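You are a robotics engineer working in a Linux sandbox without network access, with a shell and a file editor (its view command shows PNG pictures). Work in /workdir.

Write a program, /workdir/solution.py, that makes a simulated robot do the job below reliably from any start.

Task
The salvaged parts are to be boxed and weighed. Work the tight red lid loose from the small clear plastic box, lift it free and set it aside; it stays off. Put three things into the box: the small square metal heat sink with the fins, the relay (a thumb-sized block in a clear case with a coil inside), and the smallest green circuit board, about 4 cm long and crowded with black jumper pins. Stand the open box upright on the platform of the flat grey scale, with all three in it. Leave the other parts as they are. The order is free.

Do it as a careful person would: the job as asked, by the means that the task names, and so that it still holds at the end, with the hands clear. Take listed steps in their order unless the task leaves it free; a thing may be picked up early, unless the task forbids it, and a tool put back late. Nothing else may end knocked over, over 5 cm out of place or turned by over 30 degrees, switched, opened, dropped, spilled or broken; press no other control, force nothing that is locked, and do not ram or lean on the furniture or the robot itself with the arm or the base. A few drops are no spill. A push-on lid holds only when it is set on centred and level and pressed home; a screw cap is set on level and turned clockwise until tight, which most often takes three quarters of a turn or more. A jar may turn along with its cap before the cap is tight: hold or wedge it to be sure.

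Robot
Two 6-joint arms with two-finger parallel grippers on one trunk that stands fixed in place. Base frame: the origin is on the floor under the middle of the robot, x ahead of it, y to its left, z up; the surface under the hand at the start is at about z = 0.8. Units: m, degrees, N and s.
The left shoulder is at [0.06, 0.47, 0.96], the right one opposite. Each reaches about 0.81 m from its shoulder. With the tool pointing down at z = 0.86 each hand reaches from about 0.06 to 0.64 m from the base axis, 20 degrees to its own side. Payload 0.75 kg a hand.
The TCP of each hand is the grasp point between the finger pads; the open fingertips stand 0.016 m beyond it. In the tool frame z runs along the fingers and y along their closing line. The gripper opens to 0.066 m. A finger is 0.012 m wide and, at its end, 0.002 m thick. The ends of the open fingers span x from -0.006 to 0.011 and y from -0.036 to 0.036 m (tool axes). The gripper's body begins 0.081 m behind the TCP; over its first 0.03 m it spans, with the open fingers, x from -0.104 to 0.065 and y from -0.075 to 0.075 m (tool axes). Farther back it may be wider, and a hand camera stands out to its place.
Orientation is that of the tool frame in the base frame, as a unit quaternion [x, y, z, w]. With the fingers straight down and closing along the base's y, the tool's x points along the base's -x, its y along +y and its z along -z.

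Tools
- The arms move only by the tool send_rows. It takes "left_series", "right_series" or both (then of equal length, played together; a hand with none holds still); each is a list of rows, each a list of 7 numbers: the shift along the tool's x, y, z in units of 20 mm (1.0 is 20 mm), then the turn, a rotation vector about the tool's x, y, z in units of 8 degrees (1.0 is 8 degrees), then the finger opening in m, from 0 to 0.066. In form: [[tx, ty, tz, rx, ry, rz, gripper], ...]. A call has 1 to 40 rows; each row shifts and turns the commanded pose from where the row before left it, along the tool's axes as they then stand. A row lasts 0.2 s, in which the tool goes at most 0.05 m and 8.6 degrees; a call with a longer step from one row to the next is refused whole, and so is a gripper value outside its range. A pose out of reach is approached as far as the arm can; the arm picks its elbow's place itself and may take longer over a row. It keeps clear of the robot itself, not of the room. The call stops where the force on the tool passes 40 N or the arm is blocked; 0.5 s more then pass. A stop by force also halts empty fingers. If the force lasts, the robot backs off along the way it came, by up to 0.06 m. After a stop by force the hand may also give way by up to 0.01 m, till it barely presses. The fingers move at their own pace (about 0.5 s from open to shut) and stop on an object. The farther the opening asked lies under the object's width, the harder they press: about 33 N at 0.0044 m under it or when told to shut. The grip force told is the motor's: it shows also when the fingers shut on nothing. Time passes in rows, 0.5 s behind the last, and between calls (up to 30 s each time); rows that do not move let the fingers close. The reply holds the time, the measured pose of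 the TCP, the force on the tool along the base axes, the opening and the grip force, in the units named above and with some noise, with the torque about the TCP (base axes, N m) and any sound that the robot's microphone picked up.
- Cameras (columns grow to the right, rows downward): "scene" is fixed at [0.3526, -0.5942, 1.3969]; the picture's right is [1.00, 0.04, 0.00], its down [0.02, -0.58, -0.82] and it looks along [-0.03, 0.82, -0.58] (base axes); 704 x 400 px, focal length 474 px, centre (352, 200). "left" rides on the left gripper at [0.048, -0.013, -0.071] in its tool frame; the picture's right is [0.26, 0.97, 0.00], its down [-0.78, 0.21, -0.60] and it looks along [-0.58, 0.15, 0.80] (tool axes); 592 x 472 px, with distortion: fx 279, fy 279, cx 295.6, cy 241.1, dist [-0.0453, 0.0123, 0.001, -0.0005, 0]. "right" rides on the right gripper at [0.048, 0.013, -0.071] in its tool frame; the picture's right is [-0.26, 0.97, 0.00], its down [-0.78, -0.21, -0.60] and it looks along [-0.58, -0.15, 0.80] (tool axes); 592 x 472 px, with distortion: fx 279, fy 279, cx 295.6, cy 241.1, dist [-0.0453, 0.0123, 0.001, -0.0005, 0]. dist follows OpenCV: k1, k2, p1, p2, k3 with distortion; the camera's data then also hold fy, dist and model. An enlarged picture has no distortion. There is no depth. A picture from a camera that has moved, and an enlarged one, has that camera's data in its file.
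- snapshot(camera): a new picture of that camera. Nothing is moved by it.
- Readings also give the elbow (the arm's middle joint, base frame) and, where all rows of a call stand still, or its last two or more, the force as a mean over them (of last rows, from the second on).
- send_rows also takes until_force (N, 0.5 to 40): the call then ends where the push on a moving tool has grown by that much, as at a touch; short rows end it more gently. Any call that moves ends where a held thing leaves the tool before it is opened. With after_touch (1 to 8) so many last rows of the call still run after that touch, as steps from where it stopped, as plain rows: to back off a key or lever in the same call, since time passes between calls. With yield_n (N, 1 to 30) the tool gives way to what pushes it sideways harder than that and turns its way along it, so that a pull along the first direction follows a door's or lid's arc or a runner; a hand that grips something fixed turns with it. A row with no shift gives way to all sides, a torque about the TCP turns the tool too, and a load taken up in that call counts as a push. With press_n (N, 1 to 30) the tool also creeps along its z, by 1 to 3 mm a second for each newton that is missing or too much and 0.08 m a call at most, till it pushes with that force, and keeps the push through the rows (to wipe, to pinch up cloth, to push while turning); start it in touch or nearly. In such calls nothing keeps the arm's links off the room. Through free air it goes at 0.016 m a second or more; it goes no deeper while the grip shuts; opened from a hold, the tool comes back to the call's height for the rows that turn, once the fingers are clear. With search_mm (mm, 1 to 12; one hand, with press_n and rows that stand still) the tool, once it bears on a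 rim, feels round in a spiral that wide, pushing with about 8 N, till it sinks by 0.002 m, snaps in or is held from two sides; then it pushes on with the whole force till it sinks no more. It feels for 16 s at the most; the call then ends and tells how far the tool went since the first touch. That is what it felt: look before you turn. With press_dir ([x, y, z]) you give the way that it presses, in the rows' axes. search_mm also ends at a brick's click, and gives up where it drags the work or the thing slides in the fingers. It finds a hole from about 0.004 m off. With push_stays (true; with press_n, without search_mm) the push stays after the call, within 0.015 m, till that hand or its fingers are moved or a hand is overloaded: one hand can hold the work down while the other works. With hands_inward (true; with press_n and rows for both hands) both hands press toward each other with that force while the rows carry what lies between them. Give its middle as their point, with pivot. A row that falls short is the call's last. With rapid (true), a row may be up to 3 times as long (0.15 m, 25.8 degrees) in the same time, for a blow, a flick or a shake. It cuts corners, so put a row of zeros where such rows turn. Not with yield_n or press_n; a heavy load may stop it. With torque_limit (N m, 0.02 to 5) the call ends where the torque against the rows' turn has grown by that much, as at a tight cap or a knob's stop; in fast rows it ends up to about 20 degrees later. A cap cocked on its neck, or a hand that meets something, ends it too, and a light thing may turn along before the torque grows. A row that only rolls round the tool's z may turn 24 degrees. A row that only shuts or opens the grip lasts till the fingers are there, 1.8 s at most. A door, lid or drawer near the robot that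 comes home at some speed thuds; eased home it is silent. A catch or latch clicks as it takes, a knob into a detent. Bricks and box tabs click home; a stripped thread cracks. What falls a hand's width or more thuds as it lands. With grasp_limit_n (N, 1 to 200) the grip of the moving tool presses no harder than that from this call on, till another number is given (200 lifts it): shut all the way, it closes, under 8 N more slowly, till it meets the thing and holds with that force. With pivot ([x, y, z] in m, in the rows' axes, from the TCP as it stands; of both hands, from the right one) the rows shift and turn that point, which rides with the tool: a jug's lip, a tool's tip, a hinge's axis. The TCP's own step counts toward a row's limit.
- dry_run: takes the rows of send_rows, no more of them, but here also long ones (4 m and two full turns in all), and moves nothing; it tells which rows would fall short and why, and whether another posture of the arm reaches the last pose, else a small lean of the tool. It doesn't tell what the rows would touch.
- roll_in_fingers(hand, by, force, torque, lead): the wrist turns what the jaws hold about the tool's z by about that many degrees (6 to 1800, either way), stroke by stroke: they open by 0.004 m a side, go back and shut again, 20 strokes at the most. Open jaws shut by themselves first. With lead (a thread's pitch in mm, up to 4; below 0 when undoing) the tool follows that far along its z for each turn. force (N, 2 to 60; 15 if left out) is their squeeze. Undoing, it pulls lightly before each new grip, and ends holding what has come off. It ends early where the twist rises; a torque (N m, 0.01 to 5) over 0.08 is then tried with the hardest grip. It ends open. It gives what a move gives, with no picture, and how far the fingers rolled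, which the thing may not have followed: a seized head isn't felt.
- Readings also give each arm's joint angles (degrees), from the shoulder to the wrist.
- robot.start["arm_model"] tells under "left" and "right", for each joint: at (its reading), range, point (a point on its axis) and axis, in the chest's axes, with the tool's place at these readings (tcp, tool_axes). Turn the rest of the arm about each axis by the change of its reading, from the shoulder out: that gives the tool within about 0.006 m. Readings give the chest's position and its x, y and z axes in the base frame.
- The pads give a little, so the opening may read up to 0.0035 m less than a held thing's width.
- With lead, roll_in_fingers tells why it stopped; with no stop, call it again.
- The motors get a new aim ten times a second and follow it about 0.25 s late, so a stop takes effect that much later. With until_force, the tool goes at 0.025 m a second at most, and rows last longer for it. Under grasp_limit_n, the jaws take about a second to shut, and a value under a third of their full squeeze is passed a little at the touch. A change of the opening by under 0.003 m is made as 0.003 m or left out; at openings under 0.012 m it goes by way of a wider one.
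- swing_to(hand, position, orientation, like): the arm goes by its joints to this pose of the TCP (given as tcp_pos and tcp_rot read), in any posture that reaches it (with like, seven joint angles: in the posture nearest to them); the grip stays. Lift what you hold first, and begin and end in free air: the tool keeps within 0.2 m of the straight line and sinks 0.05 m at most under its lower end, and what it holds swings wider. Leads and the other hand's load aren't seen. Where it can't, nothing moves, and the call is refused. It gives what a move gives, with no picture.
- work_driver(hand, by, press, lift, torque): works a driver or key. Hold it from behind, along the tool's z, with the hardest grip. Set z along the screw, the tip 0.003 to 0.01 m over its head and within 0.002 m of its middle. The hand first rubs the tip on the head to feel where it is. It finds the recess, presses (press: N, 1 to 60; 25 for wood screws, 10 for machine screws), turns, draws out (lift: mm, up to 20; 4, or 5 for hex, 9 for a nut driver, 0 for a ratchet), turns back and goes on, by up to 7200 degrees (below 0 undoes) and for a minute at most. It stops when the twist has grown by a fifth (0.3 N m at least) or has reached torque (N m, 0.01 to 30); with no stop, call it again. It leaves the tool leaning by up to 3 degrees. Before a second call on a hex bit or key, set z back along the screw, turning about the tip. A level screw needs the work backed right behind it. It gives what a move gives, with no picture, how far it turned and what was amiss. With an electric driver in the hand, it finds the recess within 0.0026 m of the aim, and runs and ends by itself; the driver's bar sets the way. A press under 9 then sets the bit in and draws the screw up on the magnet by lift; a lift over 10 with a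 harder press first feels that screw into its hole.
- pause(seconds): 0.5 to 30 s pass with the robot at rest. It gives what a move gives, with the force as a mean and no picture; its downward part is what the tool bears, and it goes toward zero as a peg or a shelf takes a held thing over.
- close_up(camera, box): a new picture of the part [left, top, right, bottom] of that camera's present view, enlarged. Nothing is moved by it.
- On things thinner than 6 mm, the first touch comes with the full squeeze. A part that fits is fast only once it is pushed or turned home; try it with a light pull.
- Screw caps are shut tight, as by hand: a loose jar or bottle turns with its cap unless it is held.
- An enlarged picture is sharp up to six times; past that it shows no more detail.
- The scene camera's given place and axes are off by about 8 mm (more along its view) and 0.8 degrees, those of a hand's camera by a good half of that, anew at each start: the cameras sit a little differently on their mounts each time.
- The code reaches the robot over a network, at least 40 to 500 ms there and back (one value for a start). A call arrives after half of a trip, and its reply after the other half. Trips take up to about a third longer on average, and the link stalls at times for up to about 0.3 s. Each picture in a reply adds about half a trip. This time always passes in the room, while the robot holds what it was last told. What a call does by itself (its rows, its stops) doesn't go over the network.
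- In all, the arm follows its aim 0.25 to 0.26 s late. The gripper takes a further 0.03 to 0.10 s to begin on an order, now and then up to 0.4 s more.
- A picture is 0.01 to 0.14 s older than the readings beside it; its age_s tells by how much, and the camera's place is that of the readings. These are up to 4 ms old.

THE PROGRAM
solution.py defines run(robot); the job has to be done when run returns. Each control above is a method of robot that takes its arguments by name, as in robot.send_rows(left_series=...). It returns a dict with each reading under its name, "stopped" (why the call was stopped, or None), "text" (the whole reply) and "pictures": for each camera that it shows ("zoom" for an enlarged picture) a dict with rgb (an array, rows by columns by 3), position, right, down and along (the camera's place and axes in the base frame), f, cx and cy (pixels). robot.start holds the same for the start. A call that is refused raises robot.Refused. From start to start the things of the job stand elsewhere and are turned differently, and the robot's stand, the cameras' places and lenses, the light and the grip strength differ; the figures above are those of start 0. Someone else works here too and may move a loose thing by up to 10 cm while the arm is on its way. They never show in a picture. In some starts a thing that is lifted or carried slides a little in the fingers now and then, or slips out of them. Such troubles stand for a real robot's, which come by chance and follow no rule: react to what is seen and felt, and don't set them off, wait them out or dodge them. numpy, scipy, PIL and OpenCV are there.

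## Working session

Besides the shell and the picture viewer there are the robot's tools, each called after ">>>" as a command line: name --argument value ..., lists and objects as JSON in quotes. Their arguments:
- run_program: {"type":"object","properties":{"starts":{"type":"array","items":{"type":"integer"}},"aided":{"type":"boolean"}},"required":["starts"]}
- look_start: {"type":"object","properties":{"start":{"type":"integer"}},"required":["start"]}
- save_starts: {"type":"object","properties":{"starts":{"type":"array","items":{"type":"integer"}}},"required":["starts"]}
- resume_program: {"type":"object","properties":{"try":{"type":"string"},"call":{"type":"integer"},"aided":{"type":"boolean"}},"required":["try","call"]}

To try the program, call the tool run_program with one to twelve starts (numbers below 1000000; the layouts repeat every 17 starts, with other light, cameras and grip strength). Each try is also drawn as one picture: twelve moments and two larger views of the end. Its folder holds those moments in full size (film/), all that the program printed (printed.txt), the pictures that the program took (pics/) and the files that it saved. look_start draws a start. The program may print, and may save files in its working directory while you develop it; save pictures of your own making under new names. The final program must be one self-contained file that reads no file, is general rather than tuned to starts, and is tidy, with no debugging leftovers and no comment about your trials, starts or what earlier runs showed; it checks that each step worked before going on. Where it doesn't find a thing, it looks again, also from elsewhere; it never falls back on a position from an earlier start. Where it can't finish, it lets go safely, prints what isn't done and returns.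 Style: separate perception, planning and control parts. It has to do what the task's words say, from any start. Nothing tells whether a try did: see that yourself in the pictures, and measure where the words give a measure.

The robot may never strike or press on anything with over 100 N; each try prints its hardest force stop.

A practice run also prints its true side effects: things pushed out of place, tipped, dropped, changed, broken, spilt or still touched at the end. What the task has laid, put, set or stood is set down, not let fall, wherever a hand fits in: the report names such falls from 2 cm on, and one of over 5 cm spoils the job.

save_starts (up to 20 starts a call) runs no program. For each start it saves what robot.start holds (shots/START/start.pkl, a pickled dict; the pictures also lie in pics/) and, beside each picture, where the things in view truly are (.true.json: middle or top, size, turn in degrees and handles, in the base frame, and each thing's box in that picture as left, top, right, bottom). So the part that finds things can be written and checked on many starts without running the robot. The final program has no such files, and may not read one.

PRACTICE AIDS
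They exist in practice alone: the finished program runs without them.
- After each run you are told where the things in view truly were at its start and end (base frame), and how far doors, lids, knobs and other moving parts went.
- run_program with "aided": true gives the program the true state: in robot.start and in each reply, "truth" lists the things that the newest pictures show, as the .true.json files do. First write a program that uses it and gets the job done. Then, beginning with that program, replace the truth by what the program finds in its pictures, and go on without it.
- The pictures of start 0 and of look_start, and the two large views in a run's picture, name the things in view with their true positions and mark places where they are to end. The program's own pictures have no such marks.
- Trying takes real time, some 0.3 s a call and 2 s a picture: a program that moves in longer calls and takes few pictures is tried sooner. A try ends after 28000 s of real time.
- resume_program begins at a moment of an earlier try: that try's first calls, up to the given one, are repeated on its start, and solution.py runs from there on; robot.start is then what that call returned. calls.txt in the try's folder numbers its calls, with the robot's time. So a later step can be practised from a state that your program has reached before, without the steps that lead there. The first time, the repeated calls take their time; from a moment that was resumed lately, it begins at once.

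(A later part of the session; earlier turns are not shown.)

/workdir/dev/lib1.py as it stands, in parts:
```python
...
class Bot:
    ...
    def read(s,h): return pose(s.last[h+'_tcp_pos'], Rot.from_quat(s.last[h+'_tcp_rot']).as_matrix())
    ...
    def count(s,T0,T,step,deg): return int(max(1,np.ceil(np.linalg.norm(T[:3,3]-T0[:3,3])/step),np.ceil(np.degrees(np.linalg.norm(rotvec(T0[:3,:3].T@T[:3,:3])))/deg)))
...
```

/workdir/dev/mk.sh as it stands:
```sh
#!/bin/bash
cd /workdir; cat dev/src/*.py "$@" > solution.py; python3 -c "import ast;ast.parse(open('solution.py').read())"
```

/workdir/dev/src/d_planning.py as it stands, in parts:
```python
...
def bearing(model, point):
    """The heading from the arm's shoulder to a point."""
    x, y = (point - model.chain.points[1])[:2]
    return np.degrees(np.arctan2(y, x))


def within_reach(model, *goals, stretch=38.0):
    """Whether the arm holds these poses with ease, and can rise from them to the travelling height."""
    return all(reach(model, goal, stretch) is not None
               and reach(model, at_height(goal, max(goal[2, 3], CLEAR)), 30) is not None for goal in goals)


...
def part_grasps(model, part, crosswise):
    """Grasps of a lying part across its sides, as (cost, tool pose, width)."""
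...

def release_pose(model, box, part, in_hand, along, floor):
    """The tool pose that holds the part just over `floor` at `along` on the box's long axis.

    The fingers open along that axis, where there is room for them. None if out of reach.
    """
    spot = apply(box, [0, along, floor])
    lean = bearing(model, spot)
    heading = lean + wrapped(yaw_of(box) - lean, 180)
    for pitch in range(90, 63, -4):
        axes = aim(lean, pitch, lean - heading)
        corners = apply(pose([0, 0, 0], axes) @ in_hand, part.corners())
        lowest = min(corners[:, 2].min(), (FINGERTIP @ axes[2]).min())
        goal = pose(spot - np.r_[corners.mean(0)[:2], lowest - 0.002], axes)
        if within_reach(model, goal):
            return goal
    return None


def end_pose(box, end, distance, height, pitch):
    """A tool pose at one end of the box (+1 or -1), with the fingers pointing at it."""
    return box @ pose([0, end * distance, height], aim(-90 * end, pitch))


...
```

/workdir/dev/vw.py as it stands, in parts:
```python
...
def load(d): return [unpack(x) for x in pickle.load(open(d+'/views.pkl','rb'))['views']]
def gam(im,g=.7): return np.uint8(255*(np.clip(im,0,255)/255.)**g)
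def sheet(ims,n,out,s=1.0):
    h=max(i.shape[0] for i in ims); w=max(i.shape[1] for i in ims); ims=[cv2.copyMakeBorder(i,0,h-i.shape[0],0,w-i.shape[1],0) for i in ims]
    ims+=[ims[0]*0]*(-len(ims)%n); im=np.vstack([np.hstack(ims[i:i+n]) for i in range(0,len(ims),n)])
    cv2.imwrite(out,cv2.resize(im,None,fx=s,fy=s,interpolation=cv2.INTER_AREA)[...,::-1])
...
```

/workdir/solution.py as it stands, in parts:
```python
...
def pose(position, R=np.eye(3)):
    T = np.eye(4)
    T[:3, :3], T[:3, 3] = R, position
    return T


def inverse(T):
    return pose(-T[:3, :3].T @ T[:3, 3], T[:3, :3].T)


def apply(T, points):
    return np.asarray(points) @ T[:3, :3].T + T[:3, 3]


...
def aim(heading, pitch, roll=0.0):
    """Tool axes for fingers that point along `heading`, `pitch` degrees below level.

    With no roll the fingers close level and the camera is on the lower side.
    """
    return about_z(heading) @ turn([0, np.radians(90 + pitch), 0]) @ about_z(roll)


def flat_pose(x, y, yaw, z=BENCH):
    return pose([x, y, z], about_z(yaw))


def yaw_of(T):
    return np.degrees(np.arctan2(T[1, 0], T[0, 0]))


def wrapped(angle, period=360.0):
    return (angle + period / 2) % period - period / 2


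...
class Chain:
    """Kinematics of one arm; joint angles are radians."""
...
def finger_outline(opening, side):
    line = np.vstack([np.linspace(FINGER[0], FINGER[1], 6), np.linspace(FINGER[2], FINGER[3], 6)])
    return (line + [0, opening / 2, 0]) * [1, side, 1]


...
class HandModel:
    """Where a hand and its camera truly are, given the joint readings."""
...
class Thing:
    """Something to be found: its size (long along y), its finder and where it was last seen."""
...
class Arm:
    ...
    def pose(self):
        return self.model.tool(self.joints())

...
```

```bash
cd /workdir && cat dev/spy.py dev/stub.py dev/vw.py dev/fake.py
```

```text
# ---------------- development only ----------------
import pickle, json, time, traceback
np.set_printoptions(precision=4, suppress=True, linewidth=220)
def log(*a):
    with open('log.txt','a') as f: print(*a,file=f)
def res(*a):
    log(*a)
    with open('res.txt','a') as f: print(*a,file=f)
def mm(v): return (np.asarray(v)*1000).round(1)
def d6(A,B): return (difference(A,B)*([1000]*3+[57.3]*3)).round(1)
SHORT={'parts box':'box','lid':'lid','heat sink':'hs','jumper board':'jb','clear relay':'rl','parts scale':'sc'}
class Spy:
    def __init__(s,robot):
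        s.r=robot; s.start=robot.start; s.Refused=robot.Refused; s.n=0; s.T={}; s.arms={}; s.seen(robot.start); s.last=robot.start
    def seen(s,r):
        out=''
        for t in r.get('truth',[]):
            o=s.T.get(t['name']); s.T[t['name']]=t
            if o and 'centre' in t and (np.abs(np.subtract(o['centre'],t['centre'])).max()>.0009 or o.get('tilt')!=t.get('tilt') or o.get('yaw')!=t.get('yaw')):
                out+=' %s[%d %d %d y%d t%d]'%(SHORT.get(t['name'],t['name']),*np.round(np.array(t['centre'])*1000),t.get('yaw',0),t.get('tilt',0))
        return out
    def __getattr__(s,name):
        def call(**kw):
            r=getattr(s.r,name)(**kw); s.n+=1; s.last=r; o=''
            for h in('left','right'):
                if h+'_series' in kw and h in s.arms:
                    a=s.arms[h]; a.link.readings.update(r); T=a.pose
                    o+=' %s n%d p%s pitch%.0f F%s w%.1f/%.0f q%s'%(h[0].upper(),len(kw[h+'_series']),mm(T[:3,3]),np.degrees(np.arcsin(-T[2,2])),np.round(r[h+'_wrist_force']).astype(int),r[h+'_gripper_width']*1000,r[h+'_finger_force'],np.round(np.delete(r[h+'_joint angles'],2)).astype(int))
            log(s.n,'t%.0f'%r['time_s'] if 'time_s' in r else '',name if not o else '',kw.get('camera',''),o,s.seen(r),r.get('stopped') or '',*[l for l in r['text'].split('\n') if l.startswith('heard')])
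            return r
        return call
_init=Arm.__init__
def _arm_init(s,link,name):
    _init(s,link,name)
    if isinstance(link.robot,Spy): link.robot.arms[name]=s
Arm.__init__=_arm_init
_follow=Arm.follow
def _arm_follow(s,path,free=True,**kw):
    q0=s.joints(); s0=s.sense.copy(); r=_follow(s,path,free,**kw); q=s.joints(); g=s.chain.solve(path[-1],q+s.model.offsets)
    log('      err',d6(path[-1],s.pose))
    if g is not None and free and not r:
        with open('track.txt','a') as f: print(json.dumps(dict(h=s.name,q0=q0.tolist(),s0=s0.tolist(),q=q.tolist(),s=s.sense.tolist(),g=(g-s.model.offsets).tolist(),l0=s.chain.load(q0).tolist(),l=s.chain.load(q).tolist(),n=len(path),w=s.width)),file=f)
    return r
Arm.follow=_arm_follow
def pack(v,**kw):
    d=dict(v.__dict__); d['rgb']=cv2.imencode('.png',v.rgb)[1]; d['hidden']=cv2.imencode('.png',np.uint8(v.hidden))[1]; d.update(kw); return d
def unpack(d):
    v=View.__new__(View); v.__dict__.update(d); v.rgb=cv2.imdecode(d['rgb'],1); v.hidden=cv2.imdecode(d['hidden'],0)>0; return v
NAMES={'lid':('lid',90),'box':('parts box',90),'scale':('parts scale',0),'heat sink':('heat sink',0),'relay':('clear relay',0),'circuit board':('jumper board',90)}
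G={}
def true_pose(name):
    n,dy=NAMES[name]; t=G['spy'].T.get(n)
    if t is None: return None
    y=t['yaw']+dy
    return flat_pose(*(np.array(t['centre'][:2])+G['spy'].off[:2]),wrapped(y,180) if name in('lid','box') else y,t['foot_top_z'][0] if name!='lid' else .8)
def stub(name):
    def f(view,guess=None): return true_pose(name)
    return f
for k_,n_ in(('find_box','box'),('find_scale','scale'),('find_heat_sink','heat sink'),('find_relay','relay'),('find_board','circuit board')):
    if k_ not in globals(): globals()[k_]=stub(n_)
def run(robot):
    G['spy']=spy=Spy(robot); spy.off=np.zeros(3); job=Job(spy); keep=[]; G['stage']=''
    look=Arm.look
    def look2(s,*a,**k):
        v=look(s,*a,**k); keep.append(pack(v,h=s.name,kind='zoom' if a else 'full',stage=G['stage'],T=dict(spy.T),off=spy.off,n=spy.n,w=s.width)); return v
    Arm.look=look2
    for name in('calibrate','loosen_lid','take_lid_off','pick','box_part','weigh','find'):
        def wrap(name,fn):
            def g(*a,**k):
                old=G['stage']; G['stage']=old+'/'+name+''.join(':'+x.name for x in a if isinstance(x,Thing)); log('##',G['stage'])
                try: return fn(*a,**k)
                finally: G['stage']=old
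            return g
        setattr(job,name,wrap(name,getattr(job,name)))
    cal=job.calibrate
    def cal2():
        cal(); c=spy.T['lid']['centre']; spy.off=np.median([np.r_[f[:2,3]-c[:2],0] for v in job.bench_views[:6] if (f:=find_lid(v)) is not None] or [np.zeros(3)],0); log('off',mm(spy.off))
        for d,v in zip(keep[2:],job.bench_views): d['pose']=v.pose; d['off']=spy.off
    job.calibrate=cal2
    for t in(job.lid,job.box,job.scale,job.heat_sink,job.relay,job.board): t.pose=true_pose(t.name)
    try: job.work()
    finally: pickle.dump(dict(views=keep[2:]),open('views.pkl','wb'))
import sys
exec(open('/workdir/solution.py').read())
def load(d): return [unpack(x) for x in pickle.load(open(d+'/views.pkl','rb'))['views']]
def gam(im,g=.7): return np.uint8(255*(np.clip(im,0,255)/255.)**g)
def sheet(ims,n,out,s=1.0):
    h=max(i.shape[0] for i in ims); w=max(i.shape[1] for i in ims); ims=[cv2.copyMakeBorder(i,0,h-i.shape[0],0,w-i.shape[1],0) for i in ims]
    ims+=[ims[0]*0]*(-len(ims)%n); im=np.vstack([np.hstack(ims[i:i+n]) for i in range(0,len(ims),n)])
    cv2.imwrite(out,cv2.resize(im,None,fx=s,fy=s,interpolation=cv2.INTER_AREA)[...,::-1])
def corners(t):
    T=pose(t['centre'],about_z(t['yaw'])); return apply(T,np.array(list(itertools.product((-.5,.5),repeat=3)))*t['size'])
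def drawbox(im,v,t,col=(255,0,255)):
    uv=v.project(corners(t))-.5
    for a,b in itertools.combinations(range(8),2):
        if bin(a^b).count('1')==1: cv2.line(im,np.int32(uv[a]*16),np.int32(uv[b]*16),col,1,cv2.LINE_AA,4)
# kinematic stand-in for the robot, to catch planning errors before a run
import pickle,json,sys,os
src=open('/workdir/solution.py').read(); exec(src)
s=int(sys.argv[1]); st=pickle.load(open(f'/workdir/shots/{s}/start.pkl','rb')); os.makedirs('/tmp/fake',exist_ok=True); os.chdir('/tmp/fake'); os.system('rm -f *.txt')
st['truth']=[t for c in('scene','left','right') for t in json.load(open(f'/workdir/shots/{s}/pics/000_{c}.true.json'))['things']]
class Fake:
    Refused=Exception
    def __init__(s):
        s.start=st; s.d=dict(st,text='',stopped=None); s.K={h:Chain(st['arm_model'][h],pose(st['chest position'])) for h in('left','right')}; s.q={h:s.K[h].rest for h in s.K}
    def send_rows(s,**kw):
        for h in s.K:
            if h+'_series' not in kw: continue
            T=s.K[h].forward(s.q[h]); assert len(kw[h+'_series'])<=40
            for r in kw[h+'_series']:
                T=T@pose(np.array(r[:3])*.02,turn(np.radians(r[3:6])*8)); q=s.K[h].solve(T,s.q[h])
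                if q is None: print('unreachable row',h,T[:3,3])
                else: s.q[h]=q
            T=s.K[h].forward(s.q[h]); s.d.update({h+'_tcp_pos':T[:3,3],h+'_tcp_rot':Rotation.from_matrix(T[:3,:3]).as_quat(),h+'_joint angles':np.insert(np.degrees(s.q[h]),2,0),h+'_gripper_width':r[6]})
        return dict(s.d)
    def snapshot(s,camera): return dict(s.d)
    def close_up(s,camera,box): return dict(s.d,pictures=dict(zoom=st['pictures'][camera]))
Arm.SAG=Arm.SAG*0; Arm.FRICTION=Arm.FRICTION*0; Arm.LOAD_FRICTION=Arm.LOAD_FRICTION*0
mount_from_fingers=lambda v,m:m
calibrate=lambda *a,**k:[8,8]
BenchMarks=lambda *a:None
find_lid=lambda v,g=None:true_pose('lid')
class FreeBench:
    def __init__(s,v,m): s.m=m
    def spots(s,r): return [np.r_[s.m[:2]+[-.04,d],.8] for d in(.3,.4)]
    def at(s,p): return 1
run(Fake())
```

>>> run_program --starts '[13]' --aided true

```text
start 13: the program ran to its end; ended at 315 s after 141 calls; force stops 0; side effects: none; picture: runs/032_start13/film.png
truly, at the start (base frame, m): parts box middle [0.42, 0.08, 0.826], turned -90.0 degrees; heat sink middle [0.421, 0.323, 0.807], turned 51.0 degrees; jumper board middle [0.56, 0.223, 0.811], turned 60.0 degrees; clear relay middle [0.598, 0.092, 0.812], turned -83.0 degrees; parts scale pan top [0.398, -0.15, 0.818], turned -90.0 degrees; lid middle [0.42, 0.08, 0.851], turned -90.0 degrees; parts scale middle [0.38, -0.15, 0.809], turned -90.0 degrees; chip tester power switch middle [0.567, 0.494, 0.845], slid to 0.0 (shut 0.0, open 0.012); parts scale tare button middle [0.294, -0.205, 0.819], slid to -0.0 (shut 0.0, open 0.002); chip tester middle [0.595, 0.52, 0.828], turned -90.0 degrees; tin signal modulator middle [0.578, -0.043, 0.813], turned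 -98.0 degrees; 20-pin memory chip marked 006 middle [0.554, 0.05, 0.805], turned -102.0 degrees; red wire middle [0.581, -0.067, 0.803]; 20-pin memory chip marked 005 middle [0.564, 0.049, 0.805], turned -112.0 degrees; printer port bracket middle [0.627, 0.178, 0.813], turned -82.0 degrees; orange wire middle [0.589, -0.066, 0.805]
truly, at the end (base frame, m): parts box middle [0.39, -0.146, 0.844], turned -93.0 degrees; heat sink middle [0.392, -0.149, 0.829], turned 85.0 degrees; jumper board middle [0.392, -0.163, 0.846], turned -6.0 degrees; clear relay middle [0.396, -0.117, 0.835], turned 10.0 degrees; parts scale pan top [0.398, -0.15, 0.818], turned -90.0 degrees; lid middle [0.334, 0.25, 0.818], turned -93.0 degrees; parts scale tare button middle [0.294, -0.205, 0.819], slid to -0.0 (shut 0.0, open 0.002); cell contact slider middle [0.55, -0.309, 0.839], slid to 0.0 (shut 0.0, open 0.007); cell tester load key middle [0.568, -0.359, 0.828], slid to -0.0 (shut 0.0, open 0.002); aa battery middle [0.56, -0.427, 0.807], turned 0.0 degrees; aa battery middle [0.56, -0.455, 0.807], turned 0.0 degrees; aa battery middle [0.56, -0.483, 0.807], turned 0.0 degrees; cell tester middle [0.58, -0.335, 0.821], turned -90.0 degrees; parts scale middle [0.38, -0.15, 0.809], turned -90.0 degrees; board with two cracked joints middle [0.58, -0.585, 0.805], turned -86.0 degrees; solder reel middle [0.545, -0.685, 0.812], turned -82.0 degrees
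truly, parts that move: chip tester power switch slides from 0 (shut) to 12 (open) mm: 0 at the start, 0 to 0 on the way, 0 at the end; parts scale tare button slides from 0 (shut) to 2 (open) mm: -0 at the start, -0 to -0 on the way, -0 at the end; cell contact slider slides from 0 (shut) to 7 (open) mm: 0 at the start, 0 to 0 on the way, 0 at the end; cell tester load key slides from 0 (shut) to 2 (open) mm: -0 at the start, -0 to -0 on the way, -0 at the end; test socket lid turns from 0 (shut) to 105 (open) degrees: -0 at the start, -0 to -0 on the way, -0 at the end
```

View /workdir/runs/032_start13/film.png

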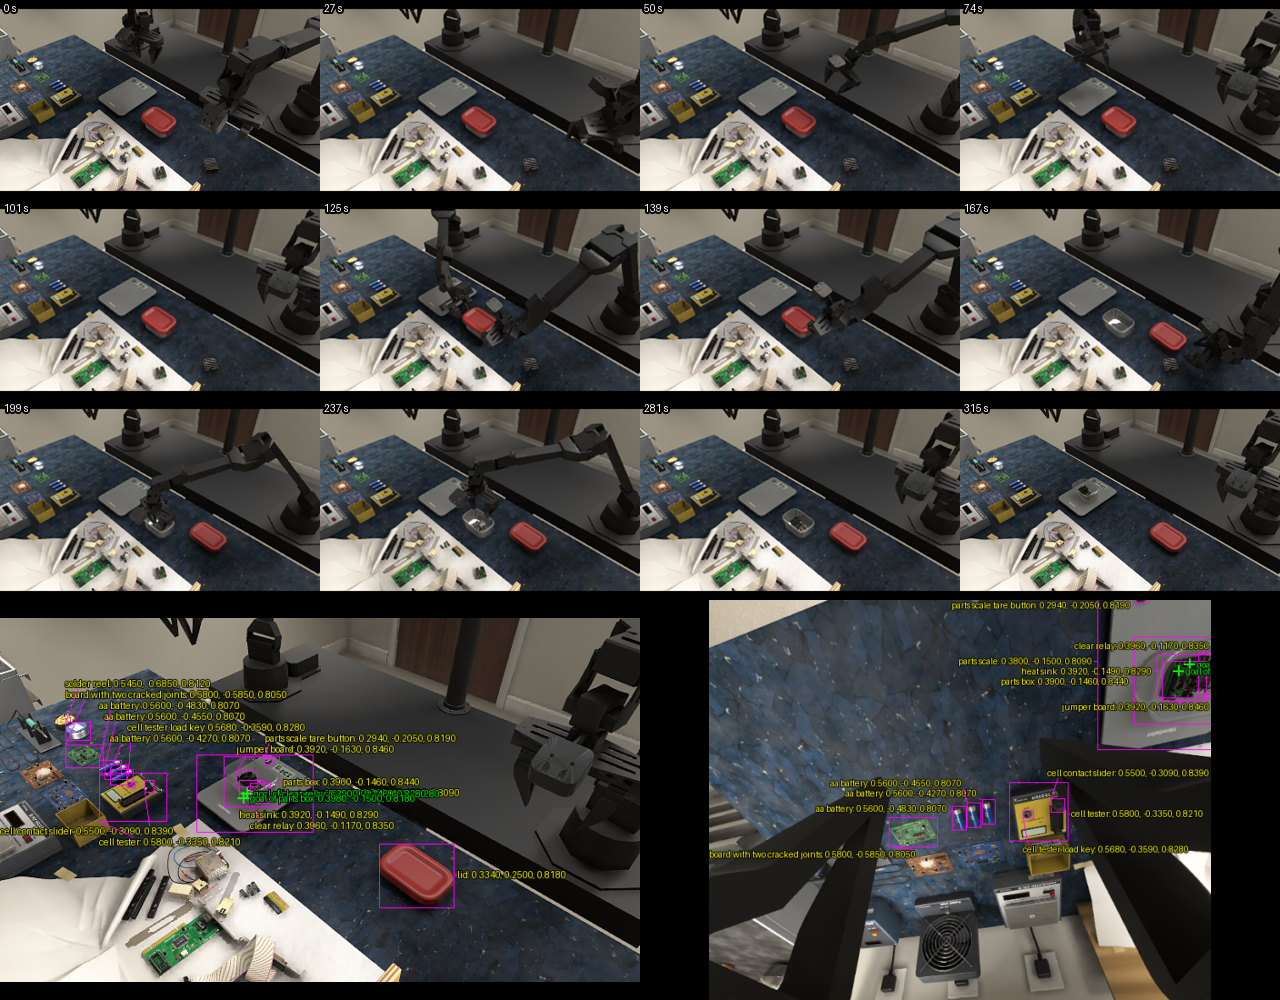

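```bash
cd /workdir/runs/032_start13 && ls && grep -v '      err' log.txt | cut -c1-210 | sed -n '45,220p'
```

```text
calls.txt
film
film.png
log.txt
pics
printed.txt
solution.py
track.txt
views.pkl
41 t105    L n16 p[387.4 104.4 922.4] pitch85 F[-13  15  -1] w66.0/0 q[48 26 80  1 69 -1]  
42  snapshot left   
43 t110    L n19 p[419.2 162.1 898.1] pitch45 F[16 -7 -5] w66.0/0 q[  25   20  107   60   48 -108]  
44 t112    L n5 p[419.4 163.2 823.3] pitch45 F[ 4 -1  6] w66.0/0 q[  25   30  109   70   43 -122]  
45 t118    R n22 p[416.4  -8.1 901.4] pitch48 F[-10 -11   2] w36.0/0 q[ 42  33  82  46  44 -73]  
46 t120    R n5 p[414.9  -8.9 821.4] pitch48 F[2 2 6] w36.0/0 q[ 42  41  85  56  37 -86]  
47 t122    L n5 p[418.  134.  821.4] pitch45 F[-14   8   6] w66.0/0 q[  28   31  106   71   41 -119]  
48 t123    R n4 p[421.2  19.  820.6] pitch48 F[-14 -14   4] w36.0/0 q[ 44  45  78  51  38 -79]  box[421 85 826 y-91 t0] lid[421 85 851 y-91 t0] 
49 t124    L n2 p[419.7 131.9 822.2] pitch45 F[-12  10   5] w66.0/0 q[  29   31  106   71   41 -118]  box[421 86 826 y-91 t0] lid[421 86 851 y-91 t0] 
50 t126    L n2 p[420.5 127.3 822.6] pitch45 F[-14  13   6] w66.0/0 q[  29   32  105   71   40 -118]  box[421 82 827 y-91 t1] lid[422 82 862 y-91 t9]  heard: pop
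51 t128    R n5 p[420.  -15.1 823.8] pitch46 F[15 12 -8] w36.0/0 q[ 41  40  87  60  37 -91]  box[420 80 826 y-92 t0] lid[420 80 853 y-92 t0] 
52 t130    R n5 p[420.5 -15.6 900.5] pitch46 F[-3  0 -9] w36.0/0 q[ 41  32  85  51  43 -78]  box[420 79 826 y-92 t0] 
53 t132    L n6 p[418.8 164.7 822.9] pitch46 F[ 12  -7 -10] w66.0/0 q[  25   29  110   69   42 -121]  lid[421 80 853 y-92 t0] 
54 t134    L n5 p[421.1 166.  900.1] pitch46 F[  0   0 -10] w66.0/0 q[  25   19  107   58   48 -105]  
## /take_lid_off
## /take_lid_off/find:lid
55 t139    R n22 p[ 330.1 -419.9 1080.6] pitch90 F[ 1  1 -9] w36.0/0 q[ 10 -16 102   0  94  13]  
56 t144    L n19 p[383.6 103.9 922.5] pitch85 F[-9 12 -2] w66.0/0 q[48 25 81  1 68 -2]  
57  snapshot left   
58 t149    L n20 p[422.  174.  899.9] pitch42 F[16 -6 -5] w66.0/0 q[  22   21  107   62   52 -113]  
59 t151    L n4 p[422.9 175.5 856.1] pitch42 F[ 3 -2  6] w66.0/0 q[  22   26  109   68   49 -122]  
60  snapshot left   
61 t153    L n4 p[422.2 151.8 848.1] pitch42 F[-13   7   4] w66.0/0 q[  25   28  107   70   47 -121]  
62 t155    L n4 p[423.1 151.5 847. ] pitch42 F[-12   7   4] w48.8/33 q[  25   28  107   70   47 -121]  box[421 79 826 y-93 t0] lid[421 79 853 y-93 t0] 
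63 t157    L n6 p[423.5 151.6 878.2] pitch42 F[ -1   0 -11] w48.8/33 q[  25   25  106   65   49 -114]  lid[422 79 884 y-92 t0] 
64 t161    L n11 p[337.9 320.4 877.9] pitch42 F[ 13  -2 -10] w48.8/32 q[   0    8  134   61   59 -137]  lid[335 248 884 y-93 t1] aa battery[560 -427 807 y0 t13] aa battery[560 -455 807 y0 t13] aa battery[560 -4
65 t163    L n7 p[336.7 322.1 822.9] pitch42 F[5 0 7] w48.8/34 q[   0   18  136   68   54 -150]  lid[334 250 829 y-93 t0] aa battery[560 -427 807 y0 t13] aa battery[560 -455 807 y0 t13] 
66 t165    L n3 p[336.2 322.3 822.3] pitch42 F[-4  1  0] w65.7/0 q[   0   18  136   68   54 -149]  lid[334 250 818 y-93 t0] aa battery[560 -427 807 y0 t13] aa battery[560 -455 807 y0 t13] 
67 t167    L n3 p[336.5 347.7 832.8] pitch42 F[ -4  -2 -12] w65.7/0 q[  -5   16  135   62   57 -148]  aa battery[560 -427 807 y0 t13] aa battery[560 -455 807 y0 t13] aa battery[560 -483 807 y0 t13] 
## /find:box
68 t168    L n5 p[336.5 348.8 900.4] pitch42 F[ -1  -2 -11] w65.7/0 q[  -6    4  133   55   64 -134]  aa battery[560 -427 807 y0 t13] aa battery[560 -455 807 y0 t13] aa battery[560 -483 807 y0 t13] 
69 t174    L n24 p[386.9 101.7 922.7] pitch85 F[-14  16  -3] w65.7/0 q[48 26 80  1 68 -1]  
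70  close_up left   
## /box_part:heat sink
## /box_part:heat sink/pick:heat sink
## /box_part:heat sink/pick:heat sink/find:heat sink
71 t178    L n9 p[379.4 330.3 921.4] pitch85 F[16 -7  0] w65.7/0 q[ 24   1 116   1  58   0]  aa battery[560 -427 807 y0 t13] 
72  close_up left   
73 t180    L n5 p[422.6 322.8 900.8] pitch90 F[-15   6  -2] w65.7/0 q[ 22  13 105   1  62 -19]  
74 t182    L n2 p[421.9 323.5 885.5] pitch90 F[ 4 -2  7] w65.7/0 q[ 22  14 106   1  59 -19]  
75  close_up left   
76 t184    L n3 p[421.8 322.1 847.1] pitch90 F[ 4 -1  7] w55.8/0 q[ 22  18 108   0  53 -19]  
77 t186    L n5 p[422.2 322.6 818.5] pitch90 F[ 4 -2  8] w55.8/0 q[ 22  22 110   1  48 -19]  
78 t188    L n4 p[421.6 322.7 817.6] pitch90 F[-4  1  8] w38.9/33 q[ 22  22 110   1  48 -19]  
79 t190    L n8 p[421.6 323.4 897.7] pitch90 F[  1   0 -11] w38.9/33 q[ 22  13 105   1  62 -19]  hs[421 323 887 y51 t0] 
80 t194    L n12 p[422.1  80.2 910.8] pitch90 F[-19  20  -4] w38.9/33 q[47 39 59  1 81 42]  hs[420 79 899 y87 t0] 
81  close_up left   hs[420 78 898 y87 t0] 
82 t196    L n3 p[421.6  79.4 886. ] pitch90 F[ 4 -3  7] w38.9/33 q[47 40 62  1 77 42]  hs[420 78 874 y87 t0] 
83 t198    L n10 p[423.   81.2 823. ] pitch90 F[ 6 -6 10] w38.9/33 q[47 44 67  1 68 42]  hs[421 80 811 y87 t0] 
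84 t201    L n3 p[423.2  81.  823.2] pitch90 F[-2  4  0] w47.9/0 q[47 44 67  1 68 42]  hs[421 76 811 y87 t0] 
85 t204    L n9 p[421.8  81.5 907.6] pitch90 F[ -2   2 -10] w47.9/0 q[47 39 60  1 81 42]  hs[421 77 811 y87 t0] 
86 t206    L n3 p[422.4  80.7 910.4] pitch90 F[ 5 -6 -7] w65.7/0 q[47 39 59  1 81 42]  
## /box_part:heat sink/find:box
87 t208    L n10 p[387.4 103.6 921.7] pitch85 F[ 17 -18   0] w65.7/0 q[48 26 80  0 69 -1]  
88  close_up left   
## /box_part:relay
## /box_part:relay/pick:relay
## /box_part:relay/pick:relay/find:relay
89 t211    L n6 p[528.6 124.9 934.5] pitch75 F[-22  16  -6] w65.7/0 q[36 38 58  1 68 -1]  
90  close_up left   
91 t215    L n11 p[575.5  90.4 900.5] pitch58 F[-23  22  -2] w65.7/0 q[ 44  51  46 -26  64  56]  
92 t216    L n2 p[573.5  91.2 884.5] pitch58 F[ 6 -6  7] w65.7/0 q[ 44  51  48 -27  62  58]  
93  close_up left   
94 t218    L n3 p[594.9  94.  852.4] pitch58 F[-24  20   2] w41.9/0 q[ 42  57  43 -26  60  56]  
95 t220    L n5 p[595.6  93.9 824.1] pitch58 F[ 5 -5  6] w41.9/0 q[ 42  59  44 -28  57  58]  
96 t222    L n4 p[595.5  93.9 823.2] pitch58 F[-16  15   3] w25.1/33 q[ 42  59  44 -28  57  58]  
97 t225    L n8 p[596.1  95.  896.5] pitch58 F[-3  3 -9] w25.1/32 q[ 42  55  37 -25  67  53]  rl[598 92 885 y-83 t0] 
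98 t227    L n8 p[425.6  94.5 910.6] pitch90 F[ 18 -20  -2] w25.1/33 q[46 37 63  1 80 40]  rl[421 93 900 y-93 t32] 
99  close_up left   rl[420 93 900 y-93 t32] 
100 t229    L n3 p[424.9  95.5 887.3] pitch90 F[ 4 -3  6] w25.1/33 q[46 38 66  1 75 41]  rl[421 94 876 y-93 t32] 
101 t232    L n7 p[423.5  93.9 848. ] pitch90 F[ 6 -7 11] w25.1/33 q[46 41 69  1 70 41]  hs[421 76 811 y87 t0] rl[419 93 834 y-93 t29] 
102 t233    L n3 p[423.6  93.7 845.6] pitch90 F[ 4 -4  6] w34.3/0 q[46 41 69  1 70 40]  rl[423 93 828 y-95 t0] 
103 t236    L n7 p[425.3  96.2 907.9] pitch90 F[ -2   2 -10] w34.3/0 q[46 37 64  1 79 41]  
104 t237    L n3 p[425.7  95.8 909.8] pitch90 F[ 0  1 -8] w66.0/0 q[46 37 63  1 79 41]  
## /box_part:relay/find:box
105 t240    L n10 p[385.5 102.4 922. ] pitch85 F[ 16 -18   1] w66.0/0 q[48 26 80  1 69 -1]  
106  close_up left   
## /box_part:circuit board
## /box_part:circuit board/pick:circuit board
## /box_part:circuit board/pick:circuit board/find:circuit board
107 t243    L n8 p[520.1 231.6 925.4] pitch85 F[-22  11  -4] w66.0/0 q[27 31 70  1 73 -1]  
108  close_up left   
109 t249    L n20 p[560.2 226.7 899.1] pitch90 F[-13   6   0] w66.0/0 q[26 46 49  1 85 84]  
110 t251    L n2 p[560.5 227.5 887.3] pitch90 F[ 7 -2  6] w66.0/0 q[26 46 51  1 82 84]  
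111  close_up left   
112 t253    L n3 p[560.5 228.4 849.7] pitch90 F[ 5 -3  6] w42.9/0 q[26 48 55  1 76 84]  
113 t255    L n5 p[560.4 227.9 820.4] pitch90 F[ 6 -2  6] w42.9/0 q[26 50 57  1 72 84]  
114 t256    L n4 p[560.3 227.9 819.8] pitch90 F[-2  2  6] w26.1/33 q[26 50 57  1 72 84]  
115 t259    L n8 p[560.  227.6 897. ] pitch90 F[ -3   2 -10] w26.1/33 q[26 46 50  1 84 84]  jb[560 222 888 y60 t0] 
116 t262    L n12 p[420.5  64.2 910.7] pitch90 F[-20  22  -4] w26.1/33 q[48 42 54  0 83 43]  jb[418 63 900 y-4 t1] 
117  close_up left   
118 t264    L n3 p[421.6  63.5 885.4] pitch90 F[ 4 -5  7] w26.1/33 q[48 43 57  1 79 43]  jb[419 62 875 y-3 t0] 
119 t267    L n8 p[422.8  62.4 837.3] pitch90 F[-4  4  7] w26.1/33 q[48 46 60  1 72 43]  jb[420 61 827 y-3 t0] rl[425 109 817 y-124 t90] 
120 t269    L n3 p[422.7  62.6 837.3] pitch90 F[0 0 0] w35.0/0 q[48 46 60  1 73 44]  jb[420 62 828 y-3 t0] rl[425 109 817 y21 t90] 
121 t272    L n8 p[423.8  62.7 907.5] pitch90 F[ -1   1 -10] w35.0/0 q[48 43 52  1 84 43]  
122 t274    L n3 p[423.6  62.8 908.8] pitch90 F[-1  1 -9] w66.0/0 q[48 43 52  1 84 43]  
## /box_part:circuit board/find:box
123 t276    L n10 p[386.2 104.2 922. ] pitch85 F[ 17 -17   0] w66.0/0 q[48 26 80  0 69 -1]  
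124  close_up left   
## /weigh
## /weigh/find:scale
125 t281    L n15 p[ 330.2  419.8 1079.2] pitch90 F[ 4 -2 -8] w66.0/0 q[ 10 -16 103   1  92   8]  aa battery[560 -455 807 y0 t13] aa battery[560 -483 807 y0 t13] 
126 t284    R n12 p[ 348.  -170.4  914.1] pitch85 F[-12 -11   0] w36.0/0 q[ 46  13 101   0  61   4]  black wire[602 -84 808 y0 t0] black wire[601 -72 807 y0 t0] 
127  snapshot right   black wire[602 -84 808 y0 t0] black wire[601 -72 807 y0 t0] 
128 t288    R n13 p[380.6  81.5 899.7] pitch70 F[-19 -29  -4] w66.0/0 q[ 56  55  35  10  74 -29]  
129  close_up right   
130 t290    R n2 p[382.1  84.1 884.1] pitch70 F[5 6 6] w22.1/0 q[ 56  55  37  11  72 -29]  
131 t292    R n6 p[381.1  82.8 846.1] pitch70 F[3 5 7] w22.1/0 q[ 56  56  42  11  66 -30]  
132 t294    R n4 p[382.4  82.9 844.8] pitch70 F[11 17  8] w5.9/33 q[ 56  56  42  10  65 -31]  box[419 79 826 y-94 t0] hs[418 76 811 y84 t0] jb[415 62 828 y-7 t0] rl[422 108 817 y-15 t90] 
133 t297    R n7 p[380.8  82.1 887.7] pitch70 F[-4 -8 -8] w3.6/33 q[ 56  54  38  10  71 -29]  box[414 78 862 y-93 t12] hs[410 76 847 y86 t12] jb[411 62 864 y-6 t12] rl[414 108 853 y-2 t91] 
134 t301    R n17 p[ 359.3 -147.7  884.7] pitch70 F[15 12 -4] w3.6/33 q[ 40  16 106  20  47 -56]  box[391 -150 860 y-92 t13] hs[389 -153 844 y86 t13] jb[391 -166 861 y-6 t13] rl[393 -121 849 y1 t92] black wire[
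135  snapshot right   box[391 -150 860 y-93 t13] jb[391 -167 861 y-6 t13] black wire[602 -84 808 y0 t0] black wire[601 -72 807 y0 t0] 
136 t304    R n6 p[ 359.5 -143.5  872.5] pitch69 F[ 2  0 13] w4.0/33 q[ 41  17 108  22  43 -58]  box[392 -147 849 y-93 t10] hs[392 -149 834 y85 t10] jb[393 -163 850 y-6 t10] rl[396 -117 840 y-3 t91] black wire[
137 t305    R n3 p[ 358.1 -144.9  866.6] pitch70 F[2 2 6] w21.8/0 q[ 41  17 108  22  43 -58]  box[390 -146 844 y-93 t0] hs[392 -149 829 y85 t0] jb[392 -163 846 y-6 t0] rl[396 -117 835 y-6 t90] black wire[602 -8
138 t307    R n6 p[ 358.4 -146.1  916. ] pitch70 F[ -1   0 -10] w21.8/0 q[ 41  12 104  19  51 -54]  rl[396 -117 835 y10 t90] black wire[602 -84 808 y0 t0] black wire[601 -72 807 y0 t0] 
## /weigh/find:box
139 t310    R n11 p[ 364.7 -168.6  931.5] pitch85 F[-11 -12  -4] w66.0/0 q[44 14 96  0 65  4]  black wire[602 -84 808 y0 t0] black wire[601 -72 807 y0 t0] 
140  close_up right   black wire[602 -84 808 y0 t0] black wire[601 -72 807 y0 t0] 
141 t314    R n12 p[ 330.  -419.4 1080.9] pitch90 F[ 2  0 -9] w66.0/0 q[ 10 -16 103   0  94  13]  aa battery[560 -427 807 y0 t13] aa battery[560 -455 807 y0 t13] aa battery[560 -483 807 y0 t13] 
```

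```bash
cd /workdir && cat > /tmp/v1.py <<'E'
exec(open('/workdir/dev/vw.py').read())
vs=load('runs/032_start13')
for i,v in enumerate(vs): print(i,v.h,v.kind,v.stage,v.rgb.shape,round(v.focal))
sel=[v for v in vs[16:] if 'find:box' in v.stage or v.stage.startswith('/weigh') or v.stage.count('/')==1 and 'box_part' in v.stage]
sheet([gam(cv2.resize(v.rgb,(592,472))) for v in sel],4,'/tmp/a.png',0.8)
E
python3 /tmp/v1.py | tail -22
```

```text
14 right full /calibrate (472, 592, 3) 279
15 right full /calibrate (472, 592, 3) 279
16 left full /loosen_lid/find:lid (472, 592, 3) 279
17 left full /take_lid_off/find:lid (472, 592, 3) 279
18 left full /take_lid_off (472, 592, 3) 279
19 left zoom /find:box (476, 592, 3) 516
20 left zoom /box_part:heat sink/pick:heat sink/find:heat sink (476, 592, 3) 520
21 left zoom /box_part:heat sink/pick:heat sink (476, 592, 3) 484
22 left zoom /box_part:heat sink (476, 592, 3) 349
23 left zoom /box_part:heat sink/find:box (476, 592, 3) 516
24 left zoom /box_part:relay/pick:relay/find:relay (476, 592, 3) 584
25 left zoom /box_part:relay/pick:relay (476, 592, 3) 454
26 left zoom /box_part:relay (476, 592, 3) 346
27 left zoom /box_part:relay/find:box (476, 592, 3) 520
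28 left zoom /box_part:circuit board/pick:circuit board/find:circuit board (476, 592, 3) 522
29 left zoom /box_part:circuit board/pick:circuit board (476, 592, 3) 475
30 left zoom /box_part:circuit board (476, 592, 3) 353
31 left zoom /box_part:circuit board/find:box (476, 592, 3) 518
32 right full /weigh/find:scale (472, 592, 3) 279
33 right zoom /weigh (476, 592, 3) 342
34 right full /weigh (472, 592, 3) 279
35 right zoom /weigh/find:box (476, 592, 3) 515
```

View /tmp/a.png

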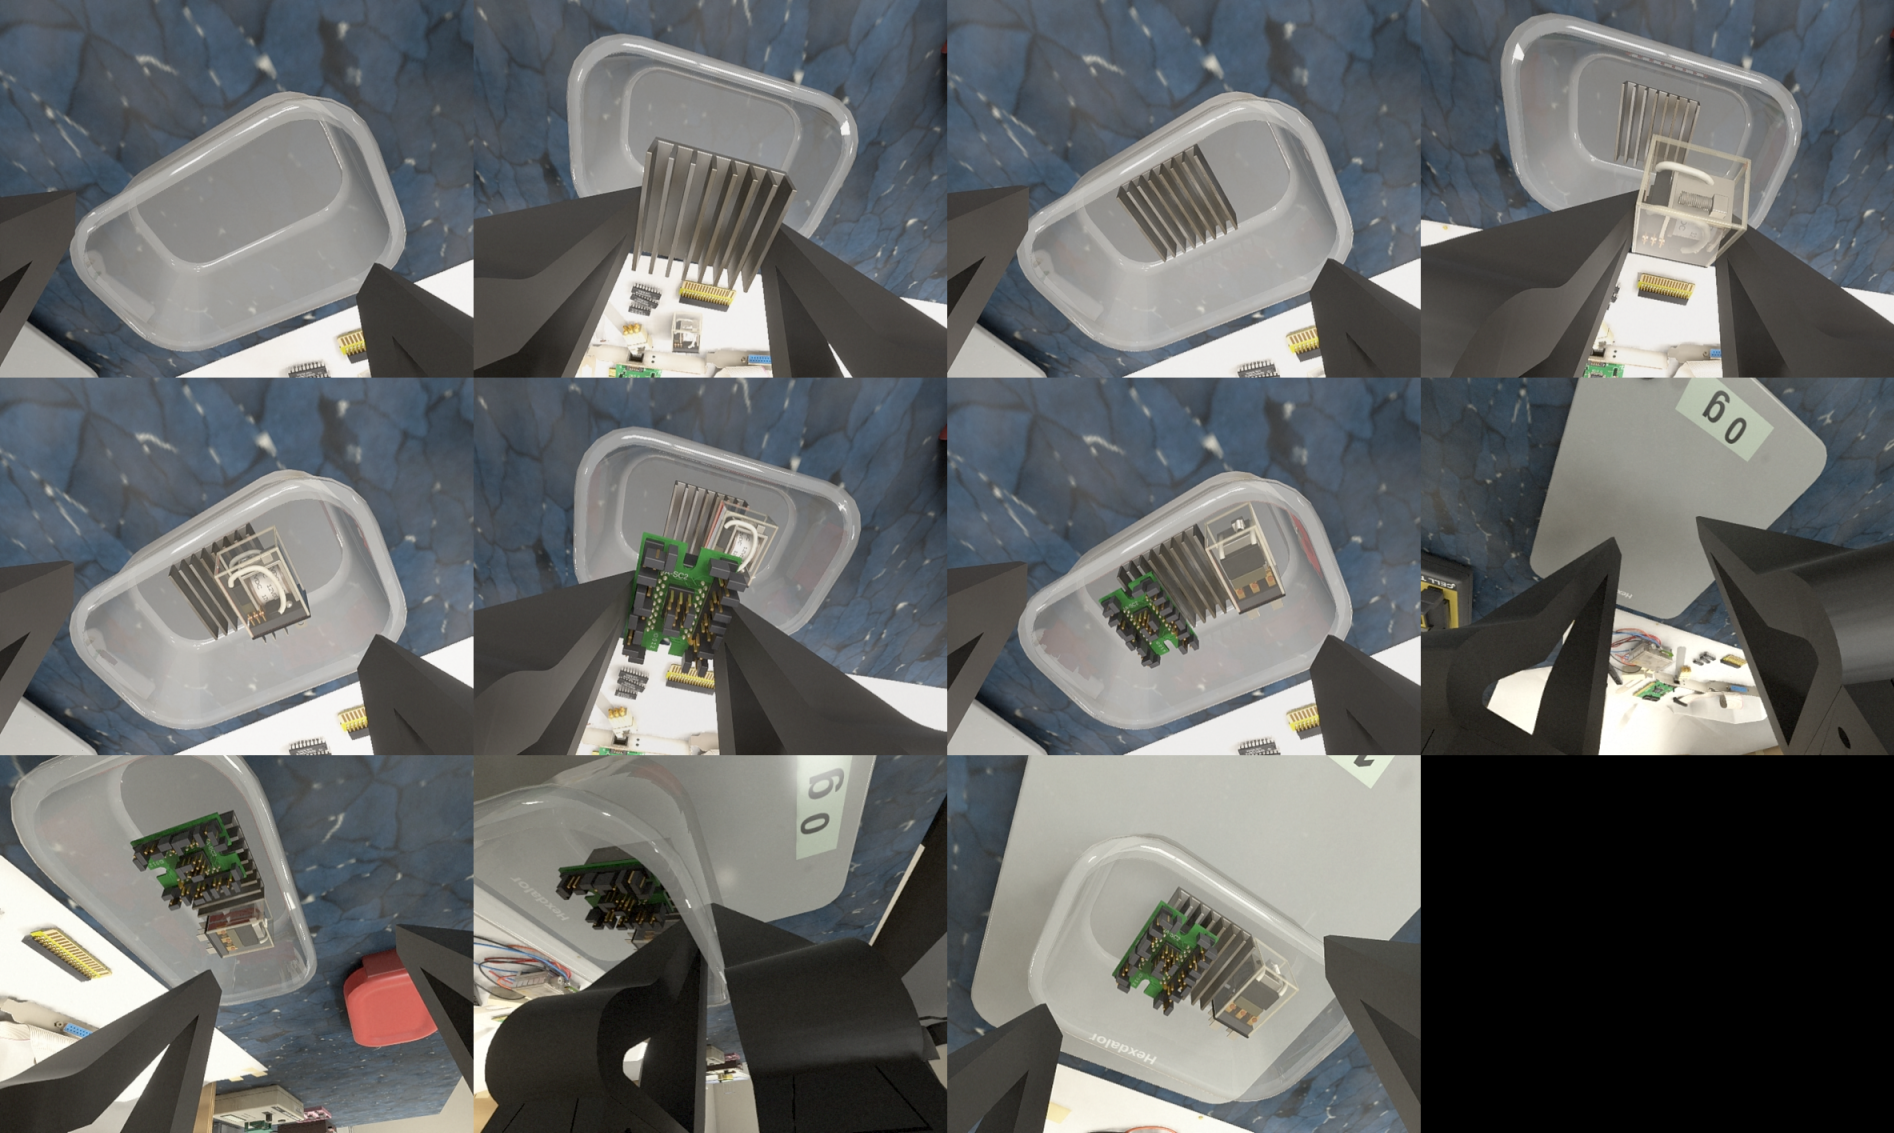

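```bash
cd /workdir && python3 - <<'E'
import re
p='dev/src/d_planning.py'; s=open(p).read()
a=s.index('def release_pose'); b=s.index('def end_pose')
s=s[:a]+'''def room_in_box(points, end):
    """How far points in the box's frame can shift towards one end before the first meets a wall."""
    x, y, z = points[points[:, 2] < 0.055].T
    if (abs(x) > 0.034 + 0.13 * z).any():
        return -np.inf
    return (np.minimum(0.051 + 0.13 * z, 0.057 + 0.186 * z - abs(x)) - end * y).min()


def release_poses(model, box, part, in_hand, width, floor, end, along=0.0):
    """Tool poses that hold the part just over `floor` in the box, the best first, each with its place.

    The place is as near to the given end (+1 or -1) as the fingers allow, or `along` if the end is 0.
    The fingers open along the box's long axis, where there is room for them.
    """
    heading = bearing(model, box[:3, 3]) - yaw_of(box)
    heading -= wrapped(heading, 180)
    fingers = np.vstack([finger_outline(width + 0.004, side) for side in (-1, 1)])
    options = []
    for pitch, lean, aside in itertools.product(range(90, 57, -4), range(0, 360, 30), (0, -0.004, 0.004, 0.008)):
        if pitch == 90 and lean:
            continue
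        axes = aim(lean, pitch, lean - heading)
        corners, outline = apply(pose([0, 0, 0], axes) @ in_hand, part.corners()), fingers @ axes.T
        shift = np.r_[[aside, 0] - corners.mean(0)[:2], floor + 0.001 - min(corners[:, 2].min(), outline[:, 2].min())]
        rooms = {side: room_in_box(np.vstack([corners, outline]) + shift, side) for side in (-1, 1)}
        if rooms[-1] + rooms[1] > 0:
            place = np.clip(end * 0.024 if end else along, -rooms[-1], rooms[1])
            tilt = np.degrees(np.arccos(min(1, axes[2] @ in_hand[:3, 2])))
            cost = 1000 * (abs(place - (end * 0.024 if end else along)) + 0.3 * abs(aside)) + 0.1 * (tilt + 90 - pitch)
            options.append((cost, place, box @ pose(shift + [0, place, 0], axes)))
    for _, place, goal in sorted(options, key=lambda option: option[0]):
        if within_reach(model, goal):
            yield goal, place


'''+s[b:]
open(p,'w').write(s)
E
dev/mk.sh; cat dev/arms.py | head -20; cat > /tmp/r.py <<'E'
exec(open('/workdir/solution.py').read())
import pickle,time
st=pickle.load(open('/workdir/shots/0/start.pkl','rb'))
M={h:HandModel(Chain(st['arm_model'][h],pose(st['chest position'])),np.eye(4)) for h in('left','right')}
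relay=Thing('r',(0.026,0.036,0.021),None,None); board=Thing('b',(0.027,0.039,0.019),None,None); hs=Thing('h',(.04,.04,.014),None,None)
for bx in(.42,.47):
  for by in(-.02,.03,.08,.13):
    box=flat_pose(bx,by,0)
    for h in M:
      o=''
      for part,off,yaw,ends,fl in((relay,(.178,.012),-83,(-1,1),.002),(board,(.13,.11),40,(-1,1),.002),(hs,(0,.2),30,(0,),.022)):
        part.pose=flat_pose(bx+off[0],by+off[1],yaw)
        g=sorted(part_grasps(M[h],part,False),key=lambda o:o[0])
        if not g: o+=' | %s none'%part.name; continue
        _,G,w=g[0]; ih=inverse(G)@part.pose; o+=' | %s p%.0f'%(part.name,np.degrees(np.arcsin(-G[2,2])))
        for e in ends:
          t=time.time(); r=next(release_poses(M[h],box,part,ih,w,fl,e),None)
          o+=' none' if r is None else ' [%.0f p%.0f t%.0f]'%(r[1]*1000,np.degrees(np.arcsin(-r[0][2,2])),np.degrees(np.arccos(min(1,(r[0]@ih)[2,2]))))
      print(bx,by,h[0],o,round(time.time()-t,2))
E
python3 /tmp/r.py
```

```text
exec(open('/workdir/dev/vw.py').read())
class R_: start=pickle.load(open('/workdir/shots/0/start.pkl','rb'))
link=Link(R_); l,r=Arm(link,'left'),Arm(link,'right')
def Q(a,p,h,pt,ro=0,st=25):
    q=reach(a.model,pose(p,aim(h,pt,ro)),st); return None if q is None else np.degrees(q).round().astype(int).tolist()
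0.42 -0.02 l  | r none | b p78 [-24 p74 t14] [15 p82 t6] | h p90 [0 p82 t8] 0.05
0.42 -0.02 r  | r p42 [-24 p86 t45] [24 p82 t41] | b none | h none 0.05
0.42 0.03 l  | r p38 [-24 p86 t49] [24 p86 t49] | b p86 [-24 p82 t9] [24 p82 t9] | h p90 [0 p90 t0] 0.04
0.42 0.03 r  | r none | b none | h none 0.05
0.42 0.08 l  | r p58 [-24 p86 t30] [24 p86 t30] | b p90 [-24 p82 t8] [24 p82 t8] | h p90 [0 p90 t0] 0.04
0.42 0.08 r  | r none | b none | h none 0.05
0.42 0.13 l  | r p70 [-24 p86 t20] [24 p86 t20] | b p90 [-24 p82 t8] [24 p82 t8] | h p90 [0 p90 t0] 0.04
0.42 0.13 r  | r none | b none | h none 0.05
0.47 -0.02 l  | r none | b p66 [-24 p66 t23] [5 p70 t12] | h p90 [0 p70 t20] 0.06
0.47 -0.02 r  | r none | b none | h none 0.08
0.47 0.03 l  | r none | b p74 [-24 p78 t14] [22 p86 t12] | h p90 [0 p82 t8] 0.05
0.47 0.03 r  | r none | b none | h none 0.06
0.47 0.08 l  | r p38 [-24 p86 t49] [24 p86 t49] | b p78 [-24 p82 t14] [24 p86 t14] | h p90 [0 p90 t0] 0.04
0.47 0.08 r  | r none | b none | h none 0.04
0.47 0.13 l  | r p54 [-24 p86 t34] [24 p86 t34] | b p86 [-24 p82 t9] [24 p82 t9] | h p90 [0 p90 t0] 0.05
0.47 0.13 r  | r none | b none | h none 0.06
```

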